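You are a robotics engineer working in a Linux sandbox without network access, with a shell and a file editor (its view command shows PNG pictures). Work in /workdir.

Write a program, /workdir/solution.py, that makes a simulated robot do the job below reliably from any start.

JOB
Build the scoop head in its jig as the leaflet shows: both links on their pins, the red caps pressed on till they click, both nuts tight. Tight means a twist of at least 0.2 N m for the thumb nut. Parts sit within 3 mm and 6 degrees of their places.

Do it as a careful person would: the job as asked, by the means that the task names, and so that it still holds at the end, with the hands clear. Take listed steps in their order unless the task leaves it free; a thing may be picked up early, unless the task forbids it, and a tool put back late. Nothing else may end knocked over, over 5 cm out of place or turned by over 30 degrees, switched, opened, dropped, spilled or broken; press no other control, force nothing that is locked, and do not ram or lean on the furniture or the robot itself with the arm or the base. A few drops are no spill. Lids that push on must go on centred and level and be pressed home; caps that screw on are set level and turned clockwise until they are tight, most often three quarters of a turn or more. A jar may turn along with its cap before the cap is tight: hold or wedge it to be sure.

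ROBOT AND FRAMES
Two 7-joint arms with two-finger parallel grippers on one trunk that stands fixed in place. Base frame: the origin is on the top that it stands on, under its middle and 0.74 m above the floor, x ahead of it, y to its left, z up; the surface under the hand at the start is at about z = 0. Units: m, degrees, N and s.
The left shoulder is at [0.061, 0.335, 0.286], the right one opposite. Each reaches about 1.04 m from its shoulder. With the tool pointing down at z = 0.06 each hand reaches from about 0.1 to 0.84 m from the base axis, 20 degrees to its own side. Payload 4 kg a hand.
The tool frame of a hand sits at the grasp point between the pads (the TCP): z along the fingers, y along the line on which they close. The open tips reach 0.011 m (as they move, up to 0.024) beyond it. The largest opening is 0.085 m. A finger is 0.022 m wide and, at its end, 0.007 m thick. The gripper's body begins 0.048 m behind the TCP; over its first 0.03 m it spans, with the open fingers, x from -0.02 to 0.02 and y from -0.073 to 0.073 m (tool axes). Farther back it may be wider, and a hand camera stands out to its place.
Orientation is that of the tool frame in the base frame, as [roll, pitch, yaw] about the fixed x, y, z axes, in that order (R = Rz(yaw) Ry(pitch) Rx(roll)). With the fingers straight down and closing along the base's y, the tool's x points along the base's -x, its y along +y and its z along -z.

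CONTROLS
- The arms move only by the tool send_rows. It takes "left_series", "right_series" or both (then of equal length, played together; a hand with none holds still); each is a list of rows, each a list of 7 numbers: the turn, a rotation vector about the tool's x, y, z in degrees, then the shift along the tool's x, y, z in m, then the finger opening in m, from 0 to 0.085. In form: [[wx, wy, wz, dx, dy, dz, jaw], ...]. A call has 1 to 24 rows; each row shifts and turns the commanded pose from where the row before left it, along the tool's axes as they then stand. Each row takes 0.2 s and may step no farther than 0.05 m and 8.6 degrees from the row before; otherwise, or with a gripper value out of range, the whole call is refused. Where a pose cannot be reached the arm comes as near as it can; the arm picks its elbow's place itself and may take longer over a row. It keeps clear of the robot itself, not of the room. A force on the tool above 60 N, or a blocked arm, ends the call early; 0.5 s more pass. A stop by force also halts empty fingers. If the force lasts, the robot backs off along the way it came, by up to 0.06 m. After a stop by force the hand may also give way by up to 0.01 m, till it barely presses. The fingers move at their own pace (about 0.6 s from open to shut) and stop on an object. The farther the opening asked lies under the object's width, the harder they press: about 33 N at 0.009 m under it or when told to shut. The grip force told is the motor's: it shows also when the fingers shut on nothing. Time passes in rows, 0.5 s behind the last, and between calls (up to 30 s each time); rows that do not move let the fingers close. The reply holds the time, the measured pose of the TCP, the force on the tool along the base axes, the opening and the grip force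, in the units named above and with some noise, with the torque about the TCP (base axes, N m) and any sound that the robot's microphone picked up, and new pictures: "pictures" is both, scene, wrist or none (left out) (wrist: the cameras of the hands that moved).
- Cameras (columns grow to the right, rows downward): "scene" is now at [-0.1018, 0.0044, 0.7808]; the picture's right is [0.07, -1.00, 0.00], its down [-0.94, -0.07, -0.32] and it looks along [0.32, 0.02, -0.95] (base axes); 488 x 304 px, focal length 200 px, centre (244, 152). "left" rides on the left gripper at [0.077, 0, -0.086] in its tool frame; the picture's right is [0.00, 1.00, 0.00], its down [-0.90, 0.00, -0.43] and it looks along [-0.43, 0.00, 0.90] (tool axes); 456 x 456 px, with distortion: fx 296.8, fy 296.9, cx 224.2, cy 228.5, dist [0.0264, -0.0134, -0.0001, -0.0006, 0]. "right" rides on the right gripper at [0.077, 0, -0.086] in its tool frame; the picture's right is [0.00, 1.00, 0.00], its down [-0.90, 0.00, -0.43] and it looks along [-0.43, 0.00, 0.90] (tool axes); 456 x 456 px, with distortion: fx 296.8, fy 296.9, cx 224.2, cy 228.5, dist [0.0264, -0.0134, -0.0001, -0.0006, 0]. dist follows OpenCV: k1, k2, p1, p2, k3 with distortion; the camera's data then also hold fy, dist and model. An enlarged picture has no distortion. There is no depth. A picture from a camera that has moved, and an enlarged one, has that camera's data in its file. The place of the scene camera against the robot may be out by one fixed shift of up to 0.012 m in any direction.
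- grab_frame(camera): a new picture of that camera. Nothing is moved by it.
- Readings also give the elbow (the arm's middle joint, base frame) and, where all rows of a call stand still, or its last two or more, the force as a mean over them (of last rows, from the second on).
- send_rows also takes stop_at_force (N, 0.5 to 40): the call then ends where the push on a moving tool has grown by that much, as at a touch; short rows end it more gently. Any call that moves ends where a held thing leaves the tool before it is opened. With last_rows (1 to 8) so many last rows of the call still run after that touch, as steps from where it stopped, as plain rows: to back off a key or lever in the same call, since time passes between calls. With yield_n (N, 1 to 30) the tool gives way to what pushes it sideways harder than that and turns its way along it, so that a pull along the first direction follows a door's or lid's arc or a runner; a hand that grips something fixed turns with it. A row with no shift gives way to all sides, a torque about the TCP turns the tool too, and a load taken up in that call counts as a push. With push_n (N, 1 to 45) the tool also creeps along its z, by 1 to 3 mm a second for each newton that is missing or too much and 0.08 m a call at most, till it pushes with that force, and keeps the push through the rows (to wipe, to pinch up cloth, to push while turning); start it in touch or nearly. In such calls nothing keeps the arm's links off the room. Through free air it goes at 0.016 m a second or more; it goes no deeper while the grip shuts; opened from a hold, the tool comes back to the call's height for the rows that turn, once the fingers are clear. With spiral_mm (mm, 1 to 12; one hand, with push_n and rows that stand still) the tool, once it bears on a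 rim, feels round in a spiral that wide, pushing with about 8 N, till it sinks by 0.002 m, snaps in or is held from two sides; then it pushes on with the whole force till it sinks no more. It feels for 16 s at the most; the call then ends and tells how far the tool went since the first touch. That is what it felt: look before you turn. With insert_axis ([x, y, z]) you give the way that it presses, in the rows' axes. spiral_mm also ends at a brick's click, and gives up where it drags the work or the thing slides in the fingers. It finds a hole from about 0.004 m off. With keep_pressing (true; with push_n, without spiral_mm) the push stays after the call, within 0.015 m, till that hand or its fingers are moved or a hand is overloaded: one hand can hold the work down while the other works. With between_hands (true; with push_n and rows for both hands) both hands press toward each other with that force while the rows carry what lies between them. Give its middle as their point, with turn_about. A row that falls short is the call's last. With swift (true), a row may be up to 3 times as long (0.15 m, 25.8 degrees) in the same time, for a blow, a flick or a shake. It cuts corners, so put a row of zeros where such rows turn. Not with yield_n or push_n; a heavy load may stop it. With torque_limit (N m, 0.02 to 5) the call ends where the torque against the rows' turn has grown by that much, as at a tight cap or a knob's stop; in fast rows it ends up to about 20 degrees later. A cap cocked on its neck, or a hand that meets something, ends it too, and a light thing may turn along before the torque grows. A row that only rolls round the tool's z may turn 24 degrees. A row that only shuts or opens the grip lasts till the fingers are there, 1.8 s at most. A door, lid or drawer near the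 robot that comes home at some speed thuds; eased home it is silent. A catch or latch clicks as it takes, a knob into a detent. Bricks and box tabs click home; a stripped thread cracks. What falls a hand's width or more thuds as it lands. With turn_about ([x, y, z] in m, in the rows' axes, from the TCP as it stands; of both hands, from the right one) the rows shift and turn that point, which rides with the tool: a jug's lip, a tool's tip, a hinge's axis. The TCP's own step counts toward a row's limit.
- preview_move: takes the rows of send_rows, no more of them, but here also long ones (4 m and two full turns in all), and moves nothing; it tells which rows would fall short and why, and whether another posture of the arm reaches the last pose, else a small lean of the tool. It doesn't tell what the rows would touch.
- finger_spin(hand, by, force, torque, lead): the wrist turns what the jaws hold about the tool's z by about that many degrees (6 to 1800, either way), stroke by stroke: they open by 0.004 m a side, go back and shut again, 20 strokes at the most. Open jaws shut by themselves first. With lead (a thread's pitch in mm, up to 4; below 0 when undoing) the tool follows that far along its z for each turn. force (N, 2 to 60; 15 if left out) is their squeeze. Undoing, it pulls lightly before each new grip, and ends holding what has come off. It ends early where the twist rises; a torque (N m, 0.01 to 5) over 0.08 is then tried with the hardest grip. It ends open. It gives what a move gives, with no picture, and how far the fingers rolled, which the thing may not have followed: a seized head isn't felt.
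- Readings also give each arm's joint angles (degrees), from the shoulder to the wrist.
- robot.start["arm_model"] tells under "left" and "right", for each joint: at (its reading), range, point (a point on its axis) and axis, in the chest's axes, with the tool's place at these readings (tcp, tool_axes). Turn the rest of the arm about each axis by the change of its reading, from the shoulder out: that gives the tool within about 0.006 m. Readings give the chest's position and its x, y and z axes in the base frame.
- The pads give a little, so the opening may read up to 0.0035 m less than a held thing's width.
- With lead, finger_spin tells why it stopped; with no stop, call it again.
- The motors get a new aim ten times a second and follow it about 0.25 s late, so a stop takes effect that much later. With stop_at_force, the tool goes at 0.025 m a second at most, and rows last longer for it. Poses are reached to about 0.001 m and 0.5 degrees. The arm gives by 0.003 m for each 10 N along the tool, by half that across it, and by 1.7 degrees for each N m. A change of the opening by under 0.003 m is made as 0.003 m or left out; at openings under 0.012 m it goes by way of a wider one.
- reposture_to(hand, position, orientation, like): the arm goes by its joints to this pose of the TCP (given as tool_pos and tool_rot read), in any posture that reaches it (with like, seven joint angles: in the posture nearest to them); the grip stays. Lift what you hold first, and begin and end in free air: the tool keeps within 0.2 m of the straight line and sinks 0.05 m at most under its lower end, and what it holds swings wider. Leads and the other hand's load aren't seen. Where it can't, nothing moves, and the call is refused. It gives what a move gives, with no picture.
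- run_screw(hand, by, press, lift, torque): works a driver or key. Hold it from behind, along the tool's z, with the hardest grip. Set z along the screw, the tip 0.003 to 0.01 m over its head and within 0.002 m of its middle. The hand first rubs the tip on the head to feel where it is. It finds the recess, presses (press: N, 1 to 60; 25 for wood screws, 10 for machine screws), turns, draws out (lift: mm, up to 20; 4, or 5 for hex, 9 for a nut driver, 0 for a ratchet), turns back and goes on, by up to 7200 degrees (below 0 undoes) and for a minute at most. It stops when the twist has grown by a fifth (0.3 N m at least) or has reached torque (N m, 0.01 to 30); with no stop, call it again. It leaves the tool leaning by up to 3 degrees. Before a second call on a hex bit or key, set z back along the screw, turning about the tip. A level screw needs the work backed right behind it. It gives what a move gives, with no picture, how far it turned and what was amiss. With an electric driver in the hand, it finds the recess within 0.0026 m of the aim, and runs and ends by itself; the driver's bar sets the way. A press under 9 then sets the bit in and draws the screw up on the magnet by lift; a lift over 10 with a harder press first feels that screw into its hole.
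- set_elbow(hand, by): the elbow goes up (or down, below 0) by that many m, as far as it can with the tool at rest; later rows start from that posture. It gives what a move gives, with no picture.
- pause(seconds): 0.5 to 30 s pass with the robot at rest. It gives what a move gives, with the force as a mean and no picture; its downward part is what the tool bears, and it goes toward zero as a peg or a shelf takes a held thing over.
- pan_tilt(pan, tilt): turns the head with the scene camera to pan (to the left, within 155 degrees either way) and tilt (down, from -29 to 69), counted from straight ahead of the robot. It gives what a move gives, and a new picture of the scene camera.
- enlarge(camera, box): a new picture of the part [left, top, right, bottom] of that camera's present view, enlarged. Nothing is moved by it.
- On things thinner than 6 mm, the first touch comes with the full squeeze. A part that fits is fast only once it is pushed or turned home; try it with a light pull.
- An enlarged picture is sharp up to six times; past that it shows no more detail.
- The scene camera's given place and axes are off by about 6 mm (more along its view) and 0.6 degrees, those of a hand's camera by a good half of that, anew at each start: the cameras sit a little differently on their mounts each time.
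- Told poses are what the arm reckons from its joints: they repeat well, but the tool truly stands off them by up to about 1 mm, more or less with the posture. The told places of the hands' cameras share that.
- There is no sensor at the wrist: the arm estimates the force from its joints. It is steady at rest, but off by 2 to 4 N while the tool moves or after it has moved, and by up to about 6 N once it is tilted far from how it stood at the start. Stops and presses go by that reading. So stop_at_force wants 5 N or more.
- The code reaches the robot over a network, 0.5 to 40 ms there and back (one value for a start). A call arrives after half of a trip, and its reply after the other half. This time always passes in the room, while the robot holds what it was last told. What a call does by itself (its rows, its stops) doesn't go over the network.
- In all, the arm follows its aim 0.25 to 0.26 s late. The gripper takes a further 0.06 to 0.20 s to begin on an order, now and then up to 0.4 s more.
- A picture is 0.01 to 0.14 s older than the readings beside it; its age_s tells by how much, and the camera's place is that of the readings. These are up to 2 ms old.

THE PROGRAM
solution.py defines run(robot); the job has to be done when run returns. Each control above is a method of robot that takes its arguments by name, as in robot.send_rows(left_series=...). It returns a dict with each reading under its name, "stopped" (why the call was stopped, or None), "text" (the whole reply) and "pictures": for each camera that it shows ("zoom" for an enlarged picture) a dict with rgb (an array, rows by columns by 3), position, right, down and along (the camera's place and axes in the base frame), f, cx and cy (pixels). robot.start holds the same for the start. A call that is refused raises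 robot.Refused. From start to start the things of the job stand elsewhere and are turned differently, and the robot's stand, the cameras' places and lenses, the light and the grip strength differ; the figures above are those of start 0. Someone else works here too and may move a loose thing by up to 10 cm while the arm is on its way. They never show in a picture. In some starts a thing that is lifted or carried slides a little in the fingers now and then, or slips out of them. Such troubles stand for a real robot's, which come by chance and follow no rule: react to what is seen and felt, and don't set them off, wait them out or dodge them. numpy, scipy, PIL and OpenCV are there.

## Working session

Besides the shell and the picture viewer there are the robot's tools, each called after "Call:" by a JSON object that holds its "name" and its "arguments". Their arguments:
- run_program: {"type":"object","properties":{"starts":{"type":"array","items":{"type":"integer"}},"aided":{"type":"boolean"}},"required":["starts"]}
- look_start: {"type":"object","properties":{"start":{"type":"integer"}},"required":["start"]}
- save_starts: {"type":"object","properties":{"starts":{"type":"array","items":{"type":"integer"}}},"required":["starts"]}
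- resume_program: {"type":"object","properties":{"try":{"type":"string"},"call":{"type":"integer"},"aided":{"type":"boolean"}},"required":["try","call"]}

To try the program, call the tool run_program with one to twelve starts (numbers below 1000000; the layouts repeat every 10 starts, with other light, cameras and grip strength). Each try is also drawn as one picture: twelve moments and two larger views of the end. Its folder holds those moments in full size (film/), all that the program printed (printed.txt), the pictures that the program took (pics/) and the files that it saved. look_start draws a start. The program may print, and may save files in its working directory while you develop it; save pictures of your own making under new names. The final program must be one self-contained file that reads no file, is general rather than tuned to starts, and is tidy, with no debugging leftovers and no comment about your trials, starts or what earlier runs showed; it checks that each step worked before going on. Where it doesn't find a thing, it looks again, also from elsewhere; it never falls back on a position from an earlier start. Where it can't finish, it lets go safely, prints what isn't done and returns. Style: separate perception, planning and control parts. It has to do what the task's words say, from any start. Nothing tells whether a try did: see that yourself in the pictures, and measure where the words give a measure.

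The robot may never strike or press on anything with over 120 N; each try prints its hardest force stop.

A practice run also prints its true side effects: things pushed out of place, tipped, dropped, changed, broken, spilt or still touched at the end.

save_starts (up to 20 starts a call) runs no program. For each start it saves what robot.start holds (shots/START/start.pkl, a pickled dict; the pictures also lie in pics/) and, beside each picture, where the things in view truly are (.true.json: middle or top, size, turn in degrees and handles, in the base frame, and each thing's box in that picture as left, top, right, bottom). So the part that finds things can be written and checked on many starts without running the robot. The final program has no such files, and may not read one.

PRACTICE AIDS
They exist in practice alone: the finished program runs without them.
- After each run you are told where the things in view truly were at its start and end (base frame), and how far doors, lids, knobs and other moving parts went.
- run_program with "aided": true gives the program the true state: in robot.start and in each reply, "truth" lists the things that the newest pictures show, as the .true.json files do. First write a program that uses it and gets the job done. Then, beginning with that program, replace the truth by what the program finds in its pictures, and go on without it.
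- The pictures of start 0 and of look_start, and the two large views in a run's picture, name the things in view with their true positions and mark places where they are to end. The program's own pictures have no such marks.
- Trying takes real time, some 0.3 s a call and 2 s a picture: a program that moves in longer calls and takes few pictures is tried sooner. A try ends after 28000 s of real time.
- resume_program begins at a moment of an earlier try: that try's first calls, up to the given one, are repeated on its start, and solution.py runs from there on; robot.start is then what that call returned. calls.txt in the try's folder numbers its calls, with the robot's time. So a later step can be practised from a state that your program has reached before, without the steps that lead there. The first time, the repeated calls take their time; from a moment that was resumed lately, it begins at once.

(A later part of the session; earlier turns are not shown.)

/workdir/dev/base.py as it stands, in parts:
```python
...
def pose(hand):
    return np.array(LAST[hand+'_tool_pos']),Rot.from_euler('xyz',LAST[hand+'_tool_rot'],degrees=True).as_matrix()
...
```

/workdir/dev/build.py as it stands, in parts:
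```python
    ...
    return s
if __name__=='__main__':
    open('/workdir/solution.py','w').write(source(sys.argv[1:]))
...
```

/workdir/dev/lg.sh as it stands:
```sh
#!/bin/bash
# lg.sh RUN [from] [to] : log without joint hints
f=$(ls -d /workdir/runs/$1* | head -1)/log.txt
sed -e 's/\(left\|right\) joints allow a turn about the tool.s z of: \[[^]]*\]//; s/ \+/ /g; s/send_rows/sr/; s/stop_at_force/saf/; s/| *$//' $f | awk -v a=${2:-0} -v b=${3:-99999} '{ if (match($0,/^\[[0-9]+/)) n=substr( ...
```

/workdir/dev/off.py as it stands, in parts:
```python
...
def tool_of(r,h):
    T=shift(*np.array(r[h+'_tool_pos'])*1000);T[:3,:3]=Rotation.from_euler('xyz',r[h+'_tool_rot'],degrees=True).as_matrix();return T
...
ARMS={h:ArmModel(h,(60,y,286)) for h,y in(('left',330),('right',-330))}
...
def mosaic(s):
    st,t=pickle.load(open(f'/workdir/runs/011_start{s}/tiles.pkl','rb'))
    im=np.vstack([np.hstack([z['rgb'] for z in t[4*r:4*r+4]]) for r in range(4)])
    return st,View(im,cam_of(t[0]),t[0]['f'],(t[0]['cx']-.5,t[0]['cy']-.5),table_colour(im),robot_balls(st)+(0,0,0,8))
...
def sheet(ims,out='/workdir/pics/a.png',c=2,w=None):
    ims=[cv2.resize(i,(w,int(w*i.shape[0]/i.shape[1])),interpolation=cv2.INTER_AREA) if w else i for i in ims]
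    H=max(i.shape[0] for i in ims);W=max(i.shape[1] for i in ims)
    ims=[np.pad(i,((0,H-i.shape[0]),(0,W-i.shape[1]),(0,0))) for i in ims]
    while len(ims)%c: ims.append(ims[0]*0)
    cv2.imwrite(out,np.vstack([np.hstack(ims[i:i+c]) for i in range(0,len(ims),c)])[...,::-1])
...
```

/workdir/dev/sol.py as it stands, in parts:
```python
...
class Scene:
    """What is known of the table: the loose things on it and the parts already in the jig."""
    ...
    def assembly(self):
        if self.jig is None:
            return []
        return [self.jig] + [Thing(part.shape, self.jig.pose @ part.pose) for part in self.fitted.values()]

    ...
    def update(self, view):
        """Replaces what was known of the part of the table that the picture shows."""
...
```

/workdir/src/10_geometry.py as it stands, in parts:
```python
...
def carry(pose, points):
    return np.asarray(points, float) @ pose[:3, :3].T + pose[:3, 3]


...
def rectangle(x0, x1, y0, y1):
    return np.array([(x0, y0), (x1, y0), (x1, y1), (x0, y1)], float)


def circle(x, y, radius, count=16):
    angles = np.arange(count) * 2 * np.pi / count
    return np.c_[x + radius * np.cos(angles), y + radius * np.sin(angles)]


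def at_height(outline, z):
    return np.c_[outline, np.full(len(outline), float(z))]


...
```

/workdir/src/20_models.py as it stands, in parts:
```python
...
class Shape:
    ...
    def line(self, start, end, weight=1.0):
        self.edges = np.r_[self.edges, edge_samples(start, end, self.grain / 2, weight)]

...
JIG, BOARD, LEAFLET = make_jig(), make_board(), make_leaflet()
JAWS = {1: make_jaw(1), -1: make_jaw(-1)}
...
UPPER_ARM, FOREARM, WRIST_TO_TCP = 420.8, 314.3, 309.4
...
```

View /workdir/runs/023_start20/film.png

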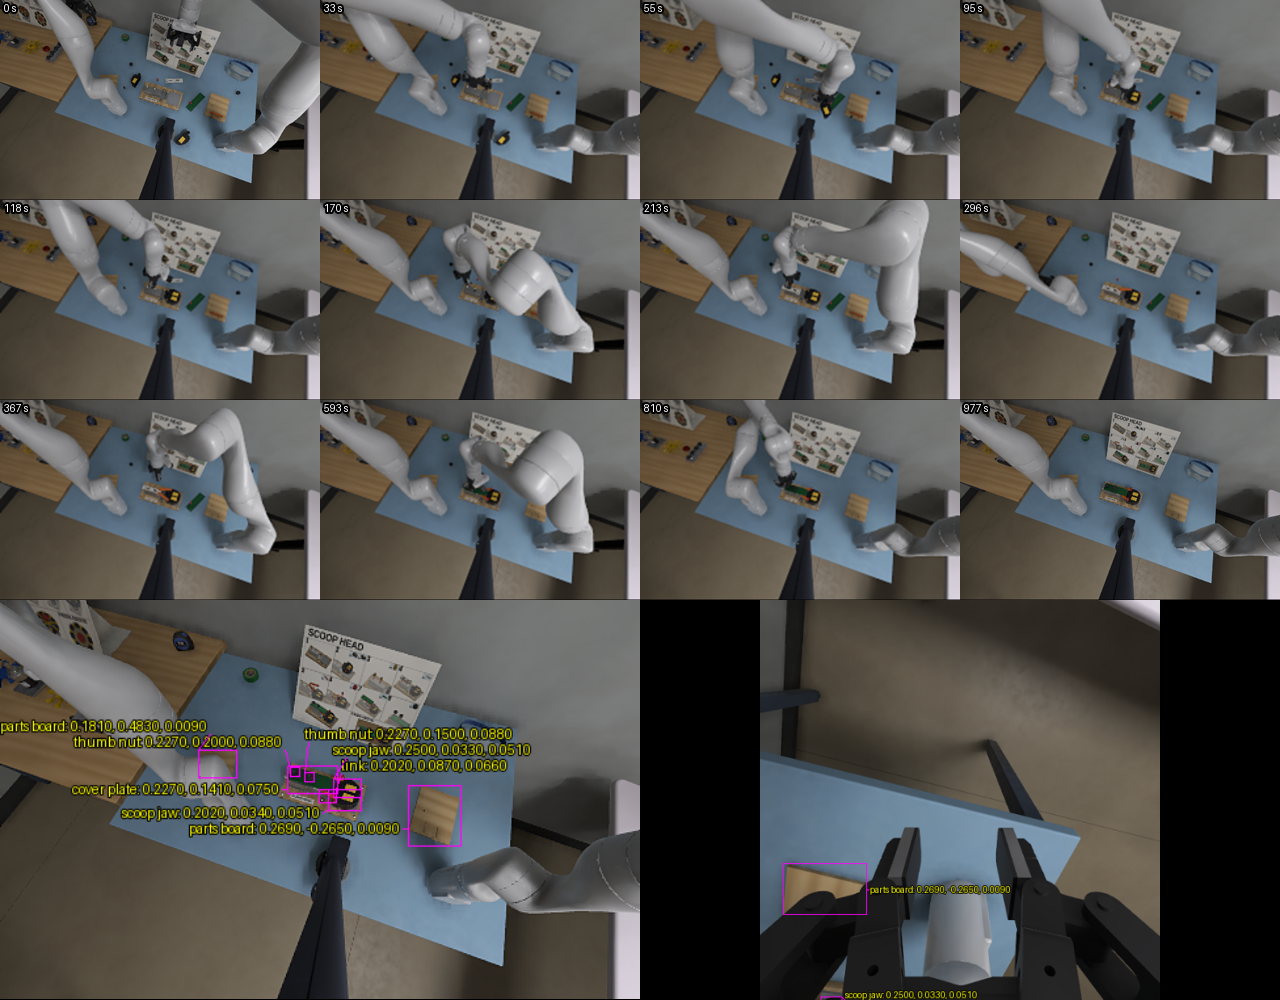

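```bash
cd /workdir && W=150 dev/lg.sh 023_start20 | grep 'STEP\|!!\|finger_spin\|push_n\|heard' | cut -c1-220; for s in 21 22 23; do ls -l --time-style=full-iso runs/023_start$s/log.txt runs/023_start$s/calls.txt; done; nproc
```

```text
[16 8s t=0] === STEP left jaw
[56 67s t=69] === STEP right jaw
[84 100s t=102] === STEP front bush
[106 127s t=127] === STEP back bush
[143 189s t=183] === STEP slider
[167 222s t=214] === STEP left link
[192 264s t=251] . sr l 2 {'push_n': 6} [248.9 97.8 95.7] [-180. 0.3 -70.6] w 11.5 F [-1.5 0.9 7.4] 
[193 265s t=252] . sr l 2 {'push_n': 6} [248.7 97.7 95.7] [-179.8 0.3 -70.7] w 11.5 F [0.6 1.3 5.7] 
[194 267s t=253] . sr l 2 {'push_n': 6} [248.5 97.7 95.8] [-179.8 0.1 -70.7] w 11.5 F [1.2 0.4 5. ] 
[195 269s t=254] . sr l 2 {'push_n': 6} [248.4 97.5 95.7] [-179.8 0.3 -70.7] w 11.5 F [1.6 1.4 5.5] 
[196 270s t=255] . sr l 2 {'push_n': 6} [248.7 97.1 95.6] [-179.9 0.4 -70.7] w 11.5 F [0.1 1.6 5.8] 
[197 271s t=256] . sr l 2 {'push_n': 6} [248.9 97.3 95.7] [-180. 0.3 -70.7] w 11.5 F [-1.4 -0.4 6. ] 
[198 273s t=256] . sr l 2 {'push_n': 6} [249.1 98.3 95.6] [-179.9 0.1 -70.7] w 11.5 F [ 0.7 -2.5 5.8] 
[199 275s t=257] . sr l 2 {'push_n': 6} [248.9 98.3 95.6] [-179.8 0.1 -70.7] w 11.5 F [ 2.5 -1.2 5.5] 
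[200 276s t=258] . sr l 2 {'push_n': 6} [247.4 98. 95.6] [-179.7 0.1 -70.7] w 11.5 F [2.8 0.2 4.7] 
[201 277s t=259] . sr l 2 {'push_n': 6} [247.4 96.3 95.1] [-179.8 0.5 -70.6] w 11.5 F [2.4 2.9 6.8] 
[202 279s t=260] . sr l 2 {'push_n': 6} [247.9 96.2 95.1] [180. 0.5 -70.6] w 11.5 F [-0.6 0.7 8.2] 
[203 280s t=261] . sr l 2 {'push_n': 6} [249.2 97.5 95.3] [179.9 0.3 -70.8] w 11.5 F [-2. -1.9 4.7] 
[204 282s t=262] . sr l 2 {'push_n': 6} [249.6 98.1 95.5] [-180. 0.1 -70.7] w 11.5 F [-0.5 -3. 6.4] 
[205 283s t=263] . sr l 2 {'push_n': 6} [248.9 99.1 95.4] [-179.8 0. -70.7] w 11.5 F [ 1.9 -2.5 6.5] 
[215 296s t=271] . sr l 2 {'push_n': 6} [249.2 98.3 95.2] [-179.8 0.4 -71.2] w 11.5 F [-1.5 0.3 6.2] 
[216 297s t=272] . sr l 2 {'push_n': 6} [249. 98.1 95.2] [-179.6 0.4 -71.2] w 11.5 F [1. 1.9 5.5] 
[217 298s t=273] . sr l 2 {'push_n': 6} [248.7 98.1 95.3] [-179.6 0.3 -71.2] w 11.5 F [1.1 0.7 4.8] 
[218 299s t=274] . sr l 2 {'push_n': 6} [248.6 97.9 95.1] [-179.6 0.5 -71.2] w 11.5 F [0.8 2.1 7.3] 
[219 300s t=274] . sr l 2 {'push_n': 6} [248.8 97.7 95.3] [-179.7 0.5 -71.1] w 11.5 F [-0.8 2.2 5.1] 
[220 302s t=275] . sr l 2 {'push_n': 6} [249.2 97.7 95.2] [-179.8 0.5 -71.1] w 11.5 F [-2. 1.4 7.7] 
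[221 303s t=276] . sr l 2 {'push_n': 6} [249.4 97.9 95.3] [-179.8 0.4 -71.1] w 11.5 F [-3. -1. 7.7] 
[222 304s t=277] . sr l 2 {'push_n': 6} [249. 98.4 95.4] [-179.6 0.2 -71.2] w 11.5 F [ 1.6 -1.5 7.1] 
[223 305s t=278] . sr l 2 {'push_n': 6} [246.5 97.7 92.2] [-179.6 -0.1 -71. ] w 11.5 F [ 3.5 -1.4 -1. ] 
[229 311s t=284] === STEP right link
[284 387s t=360] === STEP left cap
[305 415s t=382] . sr r 4 {'saf': 12} [262.6 55.2 97.3] [179.8 0.2 -60.3] w 13.9 F [-0.9 -0.2 10.2] | heard: snap
[310 420s t=387] === STEP right cap
[327 443s t=405] . sr r 4 {'saf': 12} [190.2 54.4 97.9] [-179.8 0. -60. ] w 13.9 F [-0.3 -0.5 10.3] | heard: snap
[332 449s t=410] === STEP cover
[355 475s t=437] === STEP front nut
[375 573s t=522] . finger_spin r {'by': 1800, 'force': 15, 'torque': 0.4, 'lead': 1.0} [227.3 149.8 111.5] [ 179.4 -0.2 -114.6] w 40.0 F [-0.1 -1. 1.5
[376 660s t=593] . finger_spin r {'by': 1800, 'force': 15, 'torque': 0.4, 'lead': 1.0} [227.6 150.1 109.7] [ 179.5 0.5 -125.2] w 38.9 F [-0.1 1.3 1.8]
[377 741s t=657] . finger_spin r {'by': 1800, 'force': 15, 'torque': 0.4, 'lead': 1.0} [227.9 149.4 107.6] [-179.4 0. -15.1] w 38.9 F [1.8 1.2 1.7] | 
[378 814s t=710] . finger_spin r {'by': 1800, 'force': 15, 'torque': 0.4, 'lead': 1.0} [227.6 149.5 107.6] [-179.7 0.5 -22.5] w 38.9 F [1.2 0. 1.4] | 
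[382 818s t=713] === STEP back nut
[408 940s t=810] . finger_spin l {'by': 1800, 'force': 15, 'torque': 0.4, 'lead': 1.0} [227. 200.2 114.2] [179.7 -0.5 49.9] w 38.9 F [-0.1 0.6 -1.5] |
[409 1036s t=882] . finger_spin l {'by': 1800, 'force': 15, 'torque': 0.4, 'lead': 1.0} [226.8 199.9 112.4] [179.4 0.2 49.3] w 38.9 F [ 0.2 1.6 -0.3] 
[410 1145s t=964] . finger_spin l {'by': 1800, 'force': 15, 'torque': 0.4, 'lead': 1.0} [227.4 199.6 113.4] [179.9 -0.4 -73.7] w 39.6 F [ 1.4 -0.2 0.5
-rw-r--r-- 1 agent agent  321 1970-01-01 00:00:00.000000000 +0000 runs/023_start21/calls.txt
-rw-r--r-- 1 agent agent 1898 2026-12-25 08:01:09.490461270 +0000 runs/023_start21/log.txt
-rw-r--r-- 1 agent agent  1863 1970-01-01 00:00:00.000000000 +0000 runs/023_start22/calls.txt
-rw-r--r-- 1 agent agent 19512 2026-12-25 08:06:18.488963875 +0000 runs/023_start22/log.txt
-rw-r--r-- 1 agent agent  1887 1970-01-01 00:00:00.000000000 +0000 runs/023_start23/calls.txt
-rw-r--r-- 1 agent agent 20122 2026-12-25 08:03:07.552956897 +0000 runs/023_start23/log.txt
2
```

```bash
cd /workdir && W=170 dev/lg.sh 023_start20 158 229 | grep -v push_n | cut -c1-170; W=400 dev/lg.sh 023_start20 372 412 | grep 'finger_spin\|saf' 
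```

```text
[158 209s t=202] . sr r 1 [227.4 174.4 138.8] [-179.9 0.1 89.9] w 26.0 F [-0.3 1.5 0.1] 
[159 211s t=202] . sr r 2 [227. 174.9 125.4] [179.8 -0.5 89.9] w 26.0 F [-0.6 1.4 -0.1] 
[159 211s t=202] slide_on right slider (227.4,174.9,77.8 yaw 89.8 lean 179.7)
[160 215s t=207] . sr r 17 {'saf': 8} [227.4 175.5 78.3] [179.9 -0.3 89.9] w 26.0 F [-0.8 1.1 3. ] | stopped in row 17 (right hand): the force on the tool changed by as m
[161 216s t=208] . sr r 2 [227.6 171.5 78.4] [179.8 -0.5 89.8] w 26.0 F [-0.5 1.7 2. ] 
[162 217s t=208] . sr r 1 [227.6 171.5 78.4] [179.8 -0.5 89.8] w 31.9 F [-0.5 1.5 1.9] 
[163 217s t=210] . sr r 4 [227.7 172.2 95.3] [179.8 -0.5 89.9] w 31.9 F [-0.4 1.1 1. ] 
[164 218s t=211] . sr r 3 [228. 171.8 135.5] [179.8 -0.6 89.9] w 31.9 F [0. 1.6 0.1] 
[165 220s t=213] . reposture_to r [227.9 172.1 135.1] [180. -0.7 89.8] w 31.9 F [ 1.4 0.5 -0.9] 
[166 221s t=214] . sr r 1 [228.4 135.9 136.3] [179.5 -0.9 89.9] w 31.9 F [0.4 2. 0.3] 
[167 221s t=214] fit jig [167] (226.9,74.2,-0.2 yaw -90.0 lean 0.1) d [1.89 0.04 0.28 0. 0.01 0.01] sup 0.88
[167 222s t=214] fit left jaw [167] (241.1,73.6,21.3 yaw -89.4 lean 0.1) d [ 0.09 0. 0.12 0. -0. -0.47] sup 0.78
[167 222s t=214] fit right jaw [167] (212.6,73.9,21.4 yaw -90.7 lean 0.0) d [ 0.14 0.03 0.15 -0. -0. 0.12] sup 0.77
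[167 222s t=214] fit slider [167] (227.4,121.4,51.8 yaw -90.1 lean 0.1) d [-2.18 0.36 0.03 -0. 0. -0.05] sup 0.84
[167 222s t=214] fit slider [167] (227.4,121.8,52.8 yaw -90.0 lean 0.1) d [-0.39 0.03 1.04 0.01 0.05 0.04] sup 0.93
[167 222s t=214] === STEP left link
[167 222s t=214] search 
[167 222s t=214] choose (-11.8,24.7,61.0 yaw 19.3 lean 0.0) 
[167 222s t=214] choose -> left link at (212.5,-261.8,14.8 yaw 86.5 lean 0.2) grasp (213.2,-250.8,40.8 yaw -93.5 lean 179.8) open 23.4 merit 32 direct True goal (251.7,86
[167 222s t=214] look_at_part left 
[167 222s t=214] make_way right
[168 224s t=218] . sr r 14 [ 453.9 -345.5 202.1] [179.8 -0.3 7.3] w 31.9 F [-1. 0.8 0.1] 
[169 228s t=221] . sr r 14 [ 135.5 -609.9 259.8] [-179.9 -0.3 -74.7] w 31.9 F [0.9 1.6 1.5] 
[170 231s t=224] . sr l 12 [427. 477.8 260.2] [-179.8 0.4 15.3] w 18.0 F [ 0.5 -1.2 -1.3] 
[171 234s t=227] . sr l 11 [501.3 111.7 262. ] [-179.8 -0.2 -38.9] w 18.0 F [ 0.4 -0.2 -0.3] 
[172 237s t=230] . sr l 11 [ 215. -236.9 261.4] [180. -0.1 -93.5] w 18.0 F [ 0.9 0.8 -2.1] 
[173 238s t=232] . sr l 3 [ 212.7 -238.1 147.9] [179.9 0.2 -93.5] w 18.0 F [ 0.6 0.3 -1.3] 
[174 239s t=232] update 0.1 s nut 385,408,0; nut 402,-362,-0; cap 336,169,-1; board 181,483,-0; link 127,464,15; board 269,-265,-1; link 212,-262,15; cap 236,-92,8; cover
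[174 239s t=232] choose (-11.8,24.7,61.0 yaw 19.3 lean 0.0) 
[174 239s t=232] choose -> left link at (212.1,-261.6,14.7 yaw 86.6 lean 0.0) grasp (212.7,-250.6,40.6 yaw -93.4 lean 180.0) open 23.4 merit 32 direct True goal (251.7,86
[174 239s t=232] pick left 
[175 240s t=234] . sr l 1 [ 212.6 -251. 136.3] [179.9 0.1 -93.5] w 24.0 F [ 1.3 -0.3 0.5] 
[176 242s t=235] . sr l 4 [ 212.6 -250.2 57.5] [-179.9 -0.2 -93.4] w 24.0 F [ 0.6 -0.8 -0.5] 
[177 242s t=235] fit link [174, 177] (212.2,-259.0,2.0 yaw 86.4 lean 0.0) d [-0.89 -0.06 2. 0. -0. -0.15] sup 0.56
[177 242s t=235] fit link [174, 177] (212.2,-260.5,10.0 yaw 86.6 lean 0.0) d [-0.45 -0.08 2.01 0. 0. -0.04] sup 0.74
[177 242s t=235] fit link [174, 177] (212.2,-261.3,14.5 yaw 86.6 lean 0.0) d [ 0.36 -0.15 -0.5 -0. 0.01 -0.03] sup 0.99
[178 243s t=236] . sr l 1 [ 213. -250.4 56.6] [-179.9 -0.3 -93.4] w 24.0 F [ 0.9 -0.6 -0.9] 
[179 245s t=237] . sr l 4 {'saf': 8} [ 213. -250.7 40. ] [-179.9 -0.2 -93.4] w 24.0 F [-0.8 -1.1 -0.3] 
[180 246s t=238] . sr l 1 [ 212.8 -250.6 41.1] [-179.9 -0.2 -93.4] w 11.5 F [-0.3 -0.2 -0.2] 
[181 247s t=239] . sr l 3 [ 213.1 -250.9 49.3] [-179.9 -0.3 -93.4] w 11.5 F [ 0.7 0.5 -1.4] 
[182 248s t=241] . sr l 5 [ 213.1 -250.8 138.6] [-180. -0.1 -93.4] w 11.5 F [ 0.7 -0.3 -2.1] 
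[182 248s t=241] insert left left link 
[182 248s t=241] aim left left link 
[183 251s t=244] . sr l 12 [261.6 100.8 138.8] [-179.9 0. -70.8] w 11.5 F [ 1.2 -1.2 -0.3] 
[184 252s t=244] look_at_load left
[185 253s t=244] fit link [185] (265.1,90.4,112.5 yaw -70.6 lean 0.2) d [ 0.3 -0.19 0.36 0.02 -0.25 0.11] sup 0.95
[185 253s t=244] fit jig [184, 185] (227.4,74.7,0.2 yaw -89.8 lean 0.0) d [-0.54 0.48 0.43 0.02 0.01 0.24] sup 0.88
[185 253s t=244] fit left jaw [184, 185] (241.3,74.6,21.8 yaw -89.4 lean 0.0) d [-0.32 -0.23 0.06 0.02 -0.02 -0.24] sup 0.91
[185 253s t=244] fit right jaw [184, 185] (212.9,74.7,21.8 yaw -91.0 lean 0.0) d [-0.28 -0.15 0.04 0.01 -0.02 -0.55] sup 0.97
[185 253s t=244] fit slider [184, 185] (227.5,122.4,52.2 yaw -89.8 lean 0.0) d [-0.53 -0.16 0.01 -0. 0. 0.06] sup 0.98
[186 255s t=245] . sr l 1 [247.4 97.3 139. ] [179.7 -0.1 -70.8] w 11.5 F [ 0.2 1.2 -1.6] 
[187 256s t=246] . sr l 4 [249. 96.7 107.1] [-179.9 0.1 -70.7] w 11.5 F [2. 1.7 0. ] 
[188 257s t=247] . sr l 1 [248.9 96.6 108.2] [-179.9 0. -70.7] w 11.5 F [ 1.5 0.9 -0.3] 
[189 258s t=248] . sr l 1 [249.6 97.7 108.3] [-179.9 0. -70.7] w 11.5 F [ 0.6 0.7 -0.1] 
[190 259s t=248] . sr l 1 [248.2 98.3 108.5] [-179.9 0. -70.7] w 11.5 F [-0.6 0.5 -1.9] 
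[190 259s t=248] slide_on left left link (248.6,97.3,87.5 yaw -70.8 lean 179.9)
[191 262s t=250] . sr l 9 {'saf': 8} [248.2 98. 95.9] [-179.9 0.1 -70.7] w 11.5 F [1.2 0.6 0. ] | stopped in row 7 (left hand): the force on the tool changed by as much a
[206 285s t=264] . sr l 2 [248.2 99.3 98.9] [-179.9 -0.1 -70.6] w 11.5 F [ 1.8 -2.7 -1.4] 
[207 287s t=265] . sr l 2 [246.8 100.4 138.5] [-179.9 0. -70.7] w 11.5 F [ 1.2 -0.6 -1.4] 
[207 287s t=265] aim left left link 
[208 288s t=265] . sr l 1 [262.3 101.8 137.3] [179.8 0.1 -70.7] w 11.5 F [ 0.1 0.8 -0.3] 
[209 289s t=265] look_at_load left
[210 289s t=265] fit link [210] (265.8,91.3,111.5 yaw -70.5 lean 0.2) d [0.21 0.04 0.51 0.01 0.08 0.1 ] sup 0.95
[210 289s t=265] fit jig [209, 210] (227.3,74.9,0.3 yaw -89.8 lean 0.0) d [-0.13 -0.08 0.07 0.02 0.01 0. ] sup 0.89
[210 290s t=265] fit left jaw [209, 210] (241.0,75.1,22.0 yaw -89.2 lean 0.0) d [-0.42 -0.24 0.1 0.02 -0.03 0.15] sup 0.82
[210 290s t=265] fit right jaw [209, 210] (212.7,74.8,21.9 yaw -91.0 lean 0.0) d [-0. -0.12 -0.02 0.01 0. 0.06] sup 0.98
[210 290s t=265] fit slider [209, 210] (227.9,122.9,52.3 yaw -89.4 lean 0.0) d [-0.31 0.5 -0.03 -0. 0. 0.35] sup 0.97
[211 291s t=266] . sr l 1 [248.5 98. 138.4] [179.9 0.1 -71.2] w 11.5 F [0.3 0.6 0.5] 
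[212 293s t=268] . sr l 4 [248.1 98.9 107.8] [179.8 -0.3 -71.7] w 11.5 F [ 0.9 1.1 -1.3] 
[213 293s t=268] . sr l 1 [248. 98.8 107.8] [-179.7 0.2 -71.2] w 11.5 F [ 1.1 -0.3 -2.5] 
[213 293s t=268] slide_on left left link (248.5,98.3,87.0 yaw -71.4 lean 180.0)
[214 295s t=270] . sr l 8 {'saf': 8} [248.8 98.4 95.4] [-179.7 0.2 -71.2] w 11.5 F [-0.4 0.4 1.3] | stopped in row 6 (left hand): the force on the tool changed by as much
[224 306s t=279] . sr l 3 {'saf': 12} [246.7 98.2 87.7] [-179.7 -0.4 -71.1] w 11.5 F [0.7 0.3 8.2] 
[225 308s t=281] . sr l 1 [246.6 98.2 87.7] [-179.6 -0.4 -71.1] w 17.5 F [ 0.8 -0.8 -2.1] 
[226 309s t=282] . sr l 4 [246.4 98.6 99.9] [-179.6 0.1 -71. ] w 17.5 F [ 0.2 0.1 -1.5] 
[227 310s t=283] . sr l 2 [246.1 98.2 137.1] [-179.6 0.1 -71.1] w 17.5 F [-0.8 0.6 -1.8] 
[228 311s t=284] . sr l 1 [241.8 108.9 141.2] [-179.6 0.1 -71.1] w 17.5 F [ 0.6 -0.2 -1.9] 
[229 311s t=284] fit jig [229] (227.2,75.0,-0.0 yaw -89.8 lean 0.0) d [-0.09 -0.1 -0.29 0. 0. -0.05] sup 0.87
[229 311s t=284] fit left jaw [229] (240.9,75.3,21.7 yaw -90.5 lean 0.0) d [-0.12 -0.04 -0.02 0. -0.01 -1.22] sup 0.94
[229 311s t=284] fit right jaw [229] (212.6,74.9,21.5 yaw -90.7 lean 0.0) d [-0.05 0.03 -0.05 -0. -0. 0.36] sup 0.99
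[229 311s t=284] fit slider [229] (227.0,121.2,52.0 yaw -89.9 lean 0.0) d [ 1.78 -0.79 0.02 0. -0. -0.48] sup 0.98
[229 311s t=284] fit link [229] (250.5,87.5,61.5 yaw -70.9 lean 0.0) d [-0.23 -1.4 0.54 0.02 0.01 0.31] sup 1.0
[229 311s t=284] === STEP right link
[229 311s t=284] search 
[229 311s t=284] choose (-12.3,-24.7,61.0 yaw -20.4 lean 0.0) 
[229 312s t=284] choose -> left link at (126.9,463.6,14.6 yaw 109.3 lean 0.1) grasp (121.2,480.0,42.5 yaw 109.3 lean 145.0) open 23.4 merit 4 direct False goal (266.1,302
[229 312s t=284] look_at_part left 
[373 502s t=462] . sr r 7 {'saf': 8} [227. 150.2 113.7] [179.8 -0.2 -45. ] w 26.0 F [-1.4 -0.1 4.5] 
[375 573s t=522] . finger_spin r {'by': 1800, 'force': 15, 'torque': 0.4, 'lead': 1.0} [227.3 149.8 111.5] [ 179.4 -0.2 -114.6] w 40.0 F [-0.1 -1. 1.5] | fingers rolled: 790.0 strokes: 5
[376 660s t=593] . finger_spin r {'by': 1800, 'force': 15, 'torque': 0.4, 'lead': 1.0} [227.6 150.1 109.7] [ 179.5 0.5 -125.2] w 38.9 F [-0.1 1.3 1.8] | fingers rolled: 910.0 strokes: 6
[377 741s t=657] . finger_spin r {'by': 1800, 'force': 15, 'torque': 0.4, 'lead': 1.0} [227.9 149.4 107.6] [-179.4 0. -15.1] w 38.9 F [1.8 1.2 1.7] | fingers rolled: 547.0 strokes: 6
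[378 814s t=710] . finger_spin r {'by': 1800, 'force': 15, 'torque': 0.4, 'lead': 1.0} [227.6 149.5 107.6] [-179.7 0.5 -22.5] w 38.9 F [1.2 0. 1.4] | fingers rolled: 349.0 strokes: 7 stopped: the twist at the wrist rose to the torque asked for
[392 828s t=725] . sr l 5 {'saf': 8} [393.8 395.6 29.5] [-180. 0.1 -29.9] w 38.4 F [ 1.7 0.4 -0.3] 
[406 854s t=744] . sr l 7 {'saf': 8} [227.1 199. 114.2] [180. 0.7 -89.7] w 26.0 F [0.9 0.1 0.5] | stopped in row 7 (left hand): the force on the tool changed by as much as was asked; the commanded pose now lies on the row's line, as far along as the tool got
[408 940s t=810] . finger_spin l {'by': 1800, 'force': 15, 'torque': 0.4, 'lead': 1.0} [227. 200.2 114.2] [179.7 -0.5 49.9] w 38.9 F [-0.1 0.6 -1.5] | fingers rolled: 940.0 strokes: 6
[409 1036s t=882] . finger_spin l {'by': 1800, 'force': 15, 'torque': 0.4, 'lead': 1.0} [226.8 199.9 112.4] [179.4 0.2 49.3] w 38.9 F [ 0.2 1.6 -0.3] | fingers rolled: 900.0 strokes: 6
[410 1145s t=964] . finger_spin l {'by': 1800, 'force': 15, 'torque': 0.4, 'lead': 1.0} [227.4 199.6 113.4] [179.9 -0.4 -73.7] w 39.6 F [ 1.4 -0.2 0.5] | fingers rolled: 422.0 strokes: 9 stopped: the twist at the wrist rose to the torque asked for
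```

```bash
cd /workdir && W=170 dev/lg.sh 023_start20 | grep 'fit jig' | cut -c1-130; ls runs/023_start20/ov | grep '015[5-7]'
```

```text
[25 26s t=25] fit jig [25] (226.2,77.7,-5.9 yaw -89.8 lean 0.2) d [ 0.94 2.47 -5.91 -0.14 0.1 0.62] sup 0.95
[27 29s t=28] fit jig [27] (223.0,73.2,-3.6 yaw -89.7 lean 0.3) d [ 4.49 -3.19 2.29 -0.13 0.08 0.04] sup 0.92
[30 32s t=33] fit jig [30] (228.4,71.8,-4.8 yaw -89.8 lean 0.2) d [ 1.42 5.42 -1.12 0.3 -0.33 -0.02] sup 0.93
[33 36s t=38] fit jig [33] (231.4,76.8,-3.5 yaw -90.0 lean 0.2) d [-5.02 3. 1.32 -0.04 -0.07 -0.23] sup 0.91
[48 56s t=57] fit jig [47, 48] (227.2,74.9,-0.3 yaw -89.9 lean 0.1) d [-0.06 0. -0.1 0.01 0.02 -0.02] sup 0.94
[56 67s t=69] fit jig [56] (226.9,74.7,-0.2 yaw -89.9 lean 0.1) d [ 0.18 -0.29 0.09 0. 0.01 0.01] sup 0.86
[70 84s t=86] fit jig [69, 70] (227.3,74.9,-0.3 yaw -89.9 lean 0.1) d [-0.17 0.36 -0.17 -0.01 0.01 -0.03] sup 0.92
[84 100s t=102] fit jig [84] (226.8,74.9,-0.4 yaw -90.0 lean 0.1) d [-0.05 -0.48 -0.07 -0. 0.01 -0.09] sup 0.9
[98 117s t=118] fit jig [97, 98] (226.9,75.1,-0.5 yaw -89.9 lean 0.0) d [-0.15 0.15 -0.13 0.03 -0.02 0.13] sup 0.94
[106 127s t=127] fit jig [106] (227.4,75.2,-0.4 yaw -89.8 lean 0.0) d [-0.11 0.47 0.13 0. 0. 0.07] sup 0.97
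[111 139s t=140] fit jig [111] (228.0,74.2,-1.4 yaw -90.3 lean 0.3) d [ 0.9 1.9 -1.36 0.23 0.12 1.88] sup 0.92
[115 146s t=148] fit jig [115] (226.9,76.8,-0.5 yaw -90.3 lean 0.6) d [-2.58 -1.17 0.87 -0.8 0.03 0.06] sup 0.93
[117 149s t=150] fit jig [117] (225.6,75.8,-1.9 yaw -90.5 lean 0.3) d [ 1.03 -1.23 -1.43 0.28 -0.13 -0.19] sup 0.94
[119 150s t=151] fit jig [119] (225.6,75.0,-2.1 yaw -90.5 lean 0.2) d [ 0.82 -0. -0.13 0.08 -0.13 -0.01] sup 0.92
[134 174s t=170] fit jig [133, 134] (227.6,75.2,-0.0 yaw -90.0 lean 0.0) d [-0.19 0.52 0.09 -0. -0.05 0.07] sup 0.88
[143 188s t=183] fit jig [143] (227.4,75.7,-0.0 yaw -89.9 lean 0.1) d [-0.5 -0.21 -0. -0.01 -0.01 0.04] sup 0.89
[157 208s t=201] fit jig [156, 157] (226.9,76.1,-0.5 yaw -90.0 lean 0.1) d [-0.43 -0.49 -0.48 -0.01 -0.01 -0.06] sup 0.83
[167 221s t=214] fit jig [167] (226.9,74.2,-0.2 yaw -90.0 lean 0.1) d [1.89 0.04 0.28 0. 0.01 0.01] sup 0.88
[185 253s t=244] fit jig [184, 185] (227.4,74.7,0.2 yaw -89.8 lean 0.0) d [-0.54 0.48 0.43 0.02 0.01 0.24] sup 0.88
[210 289s t=265] fit jig [209, 210] (227.3,74.9,0.3 yaw -89.8 lean 0.0) d [-0.13 -0.08 0.07 0.02 0.01 0. ] sup 0.89
[229 311s t=284] fit jig [229] (227.2,75.0,-0.0 yaw -89.8 lean 0.0) d [-0.09 -0.1 -0.29 0. 0. -0.05] sup 0.87
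[274 375s t=350] fit jig [273, 274] (226.9,74.9,-0.2 yaw -90.0 lean 0.0) d [ 0.02 -0.38 -0.16 0.02 -0. -0.22] sup 0.91
[284 387s t=360] fit jig [284] (226.9,75.2,-0.1 yaw -90.0 lean 0.0) d [-0.28 0.01 0.05 0. 0. 0.02] sup 0.92
[300 406s t=376] fit jig [299, 300] (227.2,75.2,0.0 yaw -90.1 lean 0.0) d [ 0.04 0.37 0.16 0. 0. -0.06] sup 0.75
[310 420s t=387] fit jig [310] (227.3,75.6,0.3 yaw -89.9 lean 0.0) d [-0.42 0.07 0.24 -0.01 0. 0.14] sup 0.88
[323 434s t=399] fit jig [322, 323] (227.3,75.1,0.0 yaw -90.1 lean 0.0) d [ 0.55 0.03 -0.25 -0.02 -0.02 -0.14] sup 0.88
[332 449s t=410] fit jig [332] (227.1,75.4,-0.2 yaw -90.1 lean 0.0) d [-0.38 -0.22 -0.22 -0. -0.01 0.01] sup 0.85
[347 466s t=427] fit jig [346, 347] (227.1,75.3,-0.2 yaw -89.9 lean 0.0) d [ 0.1 -0. -0.04 -0.01 0. 0.19] sup 0.93
[355 475s t=437] fit jig [355] (227.0,74.8,-0.3 yaw -90.0 lean 0.0) d [ 0.55 -0.11 -0.06 0. 0. -0.07] sup 0.97
[370 498s t=458] fit jig [369, 370] (227.6,75.1,0.5 yaw -90.0 lean 0.0) d [-0.28 0.59 0.81 -0.02 0.01 -0.05] sup 0.9
[382 818s t=713] fit jig [382] (227.4,75.2,0.5 yaw -89.9 lean 0.0) d [-0.11 -0.16 0. 0. -0. 0.05] sup 0.91
[401 846s t=739] fit jig [400, 401] (227.5,75.0,0.0 yaw -89.8 lean 0.1) d [ 0.22 0.09 -0.5 0.01 -0.05 0.17] sup 0.97
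[415 1154s t=972] fit jig [415] (227.4,74.9,-0.2 yaw -89.8 lean 0.1) d [ 0.04 -0.1 -0.2 0. -0.01 0.01] sup 0.99
0157_jig.png
0157_slider.png
```

```bash
cd /workdir && W=210 dev/lg.sh 023_start23 70 99 | grep -v 'fit .* jaw' | tail -32 | head -24;  W=210 dev/lg.sh 023_start22 68 99 | grep -v 'fit .* jaw' | head -50; W=400 dev/lg.sh 023_start21 | head -8
```

```text
[97 129s t=125] === STEP front bush
[97 129s t=125] search 
[97 129s t=125] choose (-75.0,0.0,52.0 yaw 0.0 lean 0.0) 
[97 130s t=125] choose -> right bush at (220.9,43.8,-0.5 yaw 0.0 lean 0.0) grasp (220.9,43.8,28.9 yaw 30.0 lean 180.0) open 24.0 merit 37 direct True goal (349.8,-73.4,51.3 yaw -0.2 lean 0.0) 0.2s
[97 130s t=125] look_at_part right 
[97 130s t=125] make_way left
[97 130s t=125] make_way left
[97 130s t=125] make_way left
[97 131s t=125] make_way left
[97 131s t=125] !! Trouble the right hand found no place to look from
[97 131s t=125] === STEP front bush
[97 131s t=125] search 
[97 131s t=125] choose (-75.0,0.0,52.0 yaw 0.0 lean 0.0) 
[97 131s t=125] choose -> right bush at (220.9,43.8,-0.5 yaw 0.0 lean 0.0) grasp (220.9,43.8,28.9 yaw 30.0 lean 180.0) open 24.0 merit 37 direct True goal (349.8,-73.4,51.3 yaw -0.2 lean 0.0) 0.2s
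[97 131s t=125] look_at_part right 
[97 131s t=125] make_way left
[97 132s t=125] make_way left
[97 132s t=125] make_way left
[97 133s t=125] make_way left
[97 133s t=125] !! Trouble the right hand found no place to look from
[97 133s t=125] === STEP front bush
[97 133s t=125] search 
[97 133s t=125] choose (-75.0,0.0,52.0 yaw 0.0 lean 0.0) 
[97 133s t=125] choose -> right bush at (220.9,43.8,-0.5 yaw 0.0 lean 0.0) grasp (220.9,43.8,28.9 yaw 30.0 lean 180.0) open 24.0 merit 37 direct True goal (349.8,-73.4,51.3 yaw -0.2 lean 0.0) 0.2s
[68 73s t=66] fit jig [67, 68] (213.8,105.1,0.1 yaw -135.1 lean 0.1) d [ 0.04 -0.11 -0.22 -0.01 -0.01 -0.09] sup 0.92
[69 73s t=67] . sr r 1 [204.9 117.2 163.9] [ 179.9 0.1 -135.5] w 18.0 F [ 0.7 -1.3 -0.1] 
[70 74s t=68] . sr r 3 [206.7 116.8 134.7] [ 179.9 0.1 -136. ] w 18.0 F [ 0.2 -1.5 0.5] 
[71 75s t=69] . sr r 1 [205.4 116.5 134.2] [ 179.9 0.1 -136. ] w 18.0 F [ 0.1 -0.7 0.5] 
[71 75s t=69] slide_on right right jaw (206.0,116.8,81.9 yaw -135.8 lean 179.9)
[72 79s t=73] . sr r 18 {'saf': 8} [206.1 117.2 82.7] [-180. 0.2 -136. ] w 18.0 F [ 2.7 -1.7 1.6] 
[73 80s t=74] . sr r 1 [204.8 116.4 82.5] [ 179.9 -0.2 -135.8] w 20.9 F [-0.2 -0.8 0. ] 
[74 81s t=75] . sr r 3 [205.5 116.7 97.6] [ 179.9 -0.2 -135.9] w 20.9 F [ 0. -1.9 -1.5] 
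[75 82s t=76] . sr r 1 [205.4 116.7 97.7] [ 179.9 -0.2 -135.9] w 9.6 F [ 0.1 -1.9 -1.6] 
[76 84s t=78] . sr r 6 {'saf': 10} [205.2 116.3 86.5] [ 179.9 -0.3 -135.9] w 9.6 F [-0.8 -0.8 1.2] | stopped in row 6 (right hand): the force on the tool changed by as much as was asked; the commanded pose now 
[77 85s t=79] . sr r 4 [205.8 117. 102.8] [ 179.8 -0.2 -135.9] w 9.6 F [ 1.2 -0.6 -2.1] 
[78 86s t=80] . sr r 2 [205.1 116.8 136.3] [ 179.9 -0.2 -135.9] w 9.6 F [ 0.1 -0.7 -1.7] 
[79 86s t=81] . sr r 1 [192.2 111.7 136.6] [ 179.9 -0.2 -135.9] w 9.6 F [ 0.6 -1.5 -1.4] 
[80 87s t=81] fit jig [80] (213.9,105.3,0.3 yaw -135.1 lean 0.1) d [-0.19 -0.02 0.18 -0.01 -0. 0.01] sup 0.85
[80 87s t=81] === STEP front bush
[80 87s t=81] search 
[80 87s t=81] choose (-75.0,0.0,52.0 yaw 0.0 lean 0.0) 
[80 87s t=81] choose -> left bush at (104.1,-104.1,8.1 yaw 0.0 lean 0.1) grasp (104.1,-104.0,37.5 yaw 60.0 lean 179.9) open 24.0 merit 33 direct True goal (267.0,158.2,52.3 yaw -135.1 lean 0.1) 0.2s
[80 87s t=81] calibrate left
[80 88s t=81] make_way right
[81 101s t=92] . sr l 13 [412.2 428.9 274.4] [-179.6 12.2 74.5] w 85.3 F [-0.8 2.5 -0.5] 
[82 104s t=95] . sr l 12 [364.4 324. 212.6] [156.3 0.1 -22.6] w 85.3 F [-0.4 0.8 -0.9] 
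[83 105s t=98] . sr l 12 [298.3 236.8 149.8] [ 179.9 -34.7 -120.1] w 85.3 F [-2.5 -0.4 -2.1] 
[84 107s t=100] . reposture_to l [298. 237.1 149.7] [ 179.7 -34.6 -119.9] w 85.3 F [-2.7 0.5 -0.2] 
[85 108s t=100] fit jig [85] (214.7,102.3,2.5 yaw -135.1 lean 0.3) d [ 3.79 -2.64 2.51 0.29 -0.18 -0.98] sup 0.9
[85 109s t=100] make_way right
[85 117s t=100] make_way right
[85 124s t=100] !! Trouble the left camera did not find the jig
[85 124s t=100] === STEP front bush
[85 124s t=100] search 
[85 124s t=100] choose (-75.0,0.0,52.0 yaw 0.0 lean 0.0) 
[85 124s t=100] choose -> left bush at (104.1,-104.1,8.1 yaw 0.0 lean 0.1) grasp (104.1,-104.0,37.5 yaw 165.0 lean 179.9) open 24.0 merit 33 direct True goal (267.8,155.6,54.3 yaw -135.1 lean 0.3) 0.2s
[85 124s t=100] calibrate left
[85 125s t=100] make_way right
[86 146s t=124] . sr l 1 [299.2 233.7 152.4] [-179.9 -34.9 -120.1] w 85.3 F [-4. -0.1 -1.5] 
[87 147s t=124] fit jig [87] (214.3,102.5,2.5 yaw -135.1 lean 0.3) d [-4.53 -0.74 2.49 0.28 -0.2 -1.01] sup 0.92
[87 148s t=124] make_way right
[87 154s t=124] make_way right
[87 162s t=124] !! Trouble the left camera did not find the jig
[87 162s t=124] === STEP front bush
[87 162s t=124] search 
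[87 162s t=124] choose (-75.0,0.0,52.0 yaw 0.0 lean 0.0) 
[87 162s t=124] choose -> left bush at (104.1,-104.1,8.1 yaw 0.0 lean 0.1) grasp (104.1,-104.0,37.5 yaw 165.0 lean 179.9) open 24.0 merit 33 direct True goal (267.4,155.7,54.2 yaw -135.1 lean 0.3) 0.2s
[87 162s t=124] calibrate left
[87 162s t=124] make_way right
[88 183s t=146] . sr l 1 [298.6 233.9 151.9] [-179.6 -35.3 -120.2] w 85.3 F [-3.1 -0.1 -3.1] 
[89 184s t=146] fit jig [89] (214.5,102.4,2.3 yaw -135.1 lean 0.4) d [ 2.3 -2.62 2.31 0.31 -0.21 -0.99] sup 0.91
[89 185s t=146] make_way right
[89 193s t=146] make_way right
[89 199s t=146] !! Trouble the left camera did not find the jig
[16 8s t=0] fit leaflet [16] (563.8,-218.1,0.1 yaw -93.0 lean 2.2) d [-7.71 -6.68 0.14 -2.16 -0. -1.02] sup 1.0
[16 10s t=0] update 1.2 s board 347,162,-0; slider 355,0,0; right jaw 178,26,-1; left jaw 382,-418,-0; cap 26,-147,-0; nut 302,42,0; bush 272,265,-0; link 288,165,15
[16 10s t=0] search 
[16 10s t=0] === STEP left jaw
[16 10s t=0] search 
[16 10s t=0] choose (0.0,14.0,21.3 yaw 0.6 lean 0.0) 
[16 10s t=0] !! Trouble no way was found to take the left jaw
[16 10s t=0] === STEP left jaw
```

```bash
cd /workdir && cat > dev/top.py <<'E'
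from off import *
COL={'jig':(150,110,60),'board':(200,170,120),'cover':(0,170,0),'slider':(200,200,200),'link':(255,120,0),'cap':(255,0,0),'bush':(220,200,0),'nut':(0,0,0),'left jaw':(60,60,60),'right jaw':(90,60,120),'leaflet':(255,255,255)}
def top(scene,tools=(),title='',k=0.36,extra=()):
    im=np.full((int(1300*k),int(1560*k),3),235,np.uint8)
    P=lambda p:np.round(np.c_[(780-np.atleast_2d(p)[:,1])*k,(1000-np.atleast_2d(p)[:,0])*k]).astype(np.int32)
    t=scene.table; cv2.fillConvexPoly(im,P(carry(t.pose,at_height(rectangle(-t.half[0],t.half[0],-t.half[1],t.half[1]),0))),(150,180,210))
    for th in sorted(scene.loose+scene.assembly()+[scene.leaflet]*bool(scene.leaflet)+list(extra),key=lambda t:-t.shape.radius):
        cv2.fillConvexPoly(im,cv2.convexHull(P(carry(th.pose,th.shape.corners))),COL[th.shape.name])
        if th.shape in(JIG,LEAFLET,*JAWS.values()): cv2.circle(im,P(th.pose[:3,3])[0],2,(255,0,255),-1)
    for y in(330,-330): cv2.circle(im,P([60,y])[0],int(50*k),(90,90,90),1)
    cv2.line(im,P([60,0])[0],P([-165,0])[0],(0,0,0),5)
    for a,T in tools:
        w=T[:3,3]-WRIST_TO_TCP*T[:3,2]; cv2.line(im,P(a.shoulder)[0],P(w)[0],(0,0,200),1);cv2.line(im,P(w)[0],P(T[:3,3])[0],(200,0,0),2);cv2.line(im,P(T[:3,3])[0],P(carry(T,(77,0,-86)))[0],(0,120,0),2)
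    cv2.putText(im,title,(5,18),0,.6,(0,0,0),1); return im
if __name__=='__main__':
    ims=[];scenes={}
    for s in range(10,20):
        st,v=mosaic(s);sc=Scene(v);sc.update(v);scenes[s]=sc
        ims.append(top(sc,[(a,tool_of(st,h)) for h,a in ARMS.items()],str(s)))
    sheet(ims,c=3)
E
cd dev && python3 top.py
```

```text
(no output)
```

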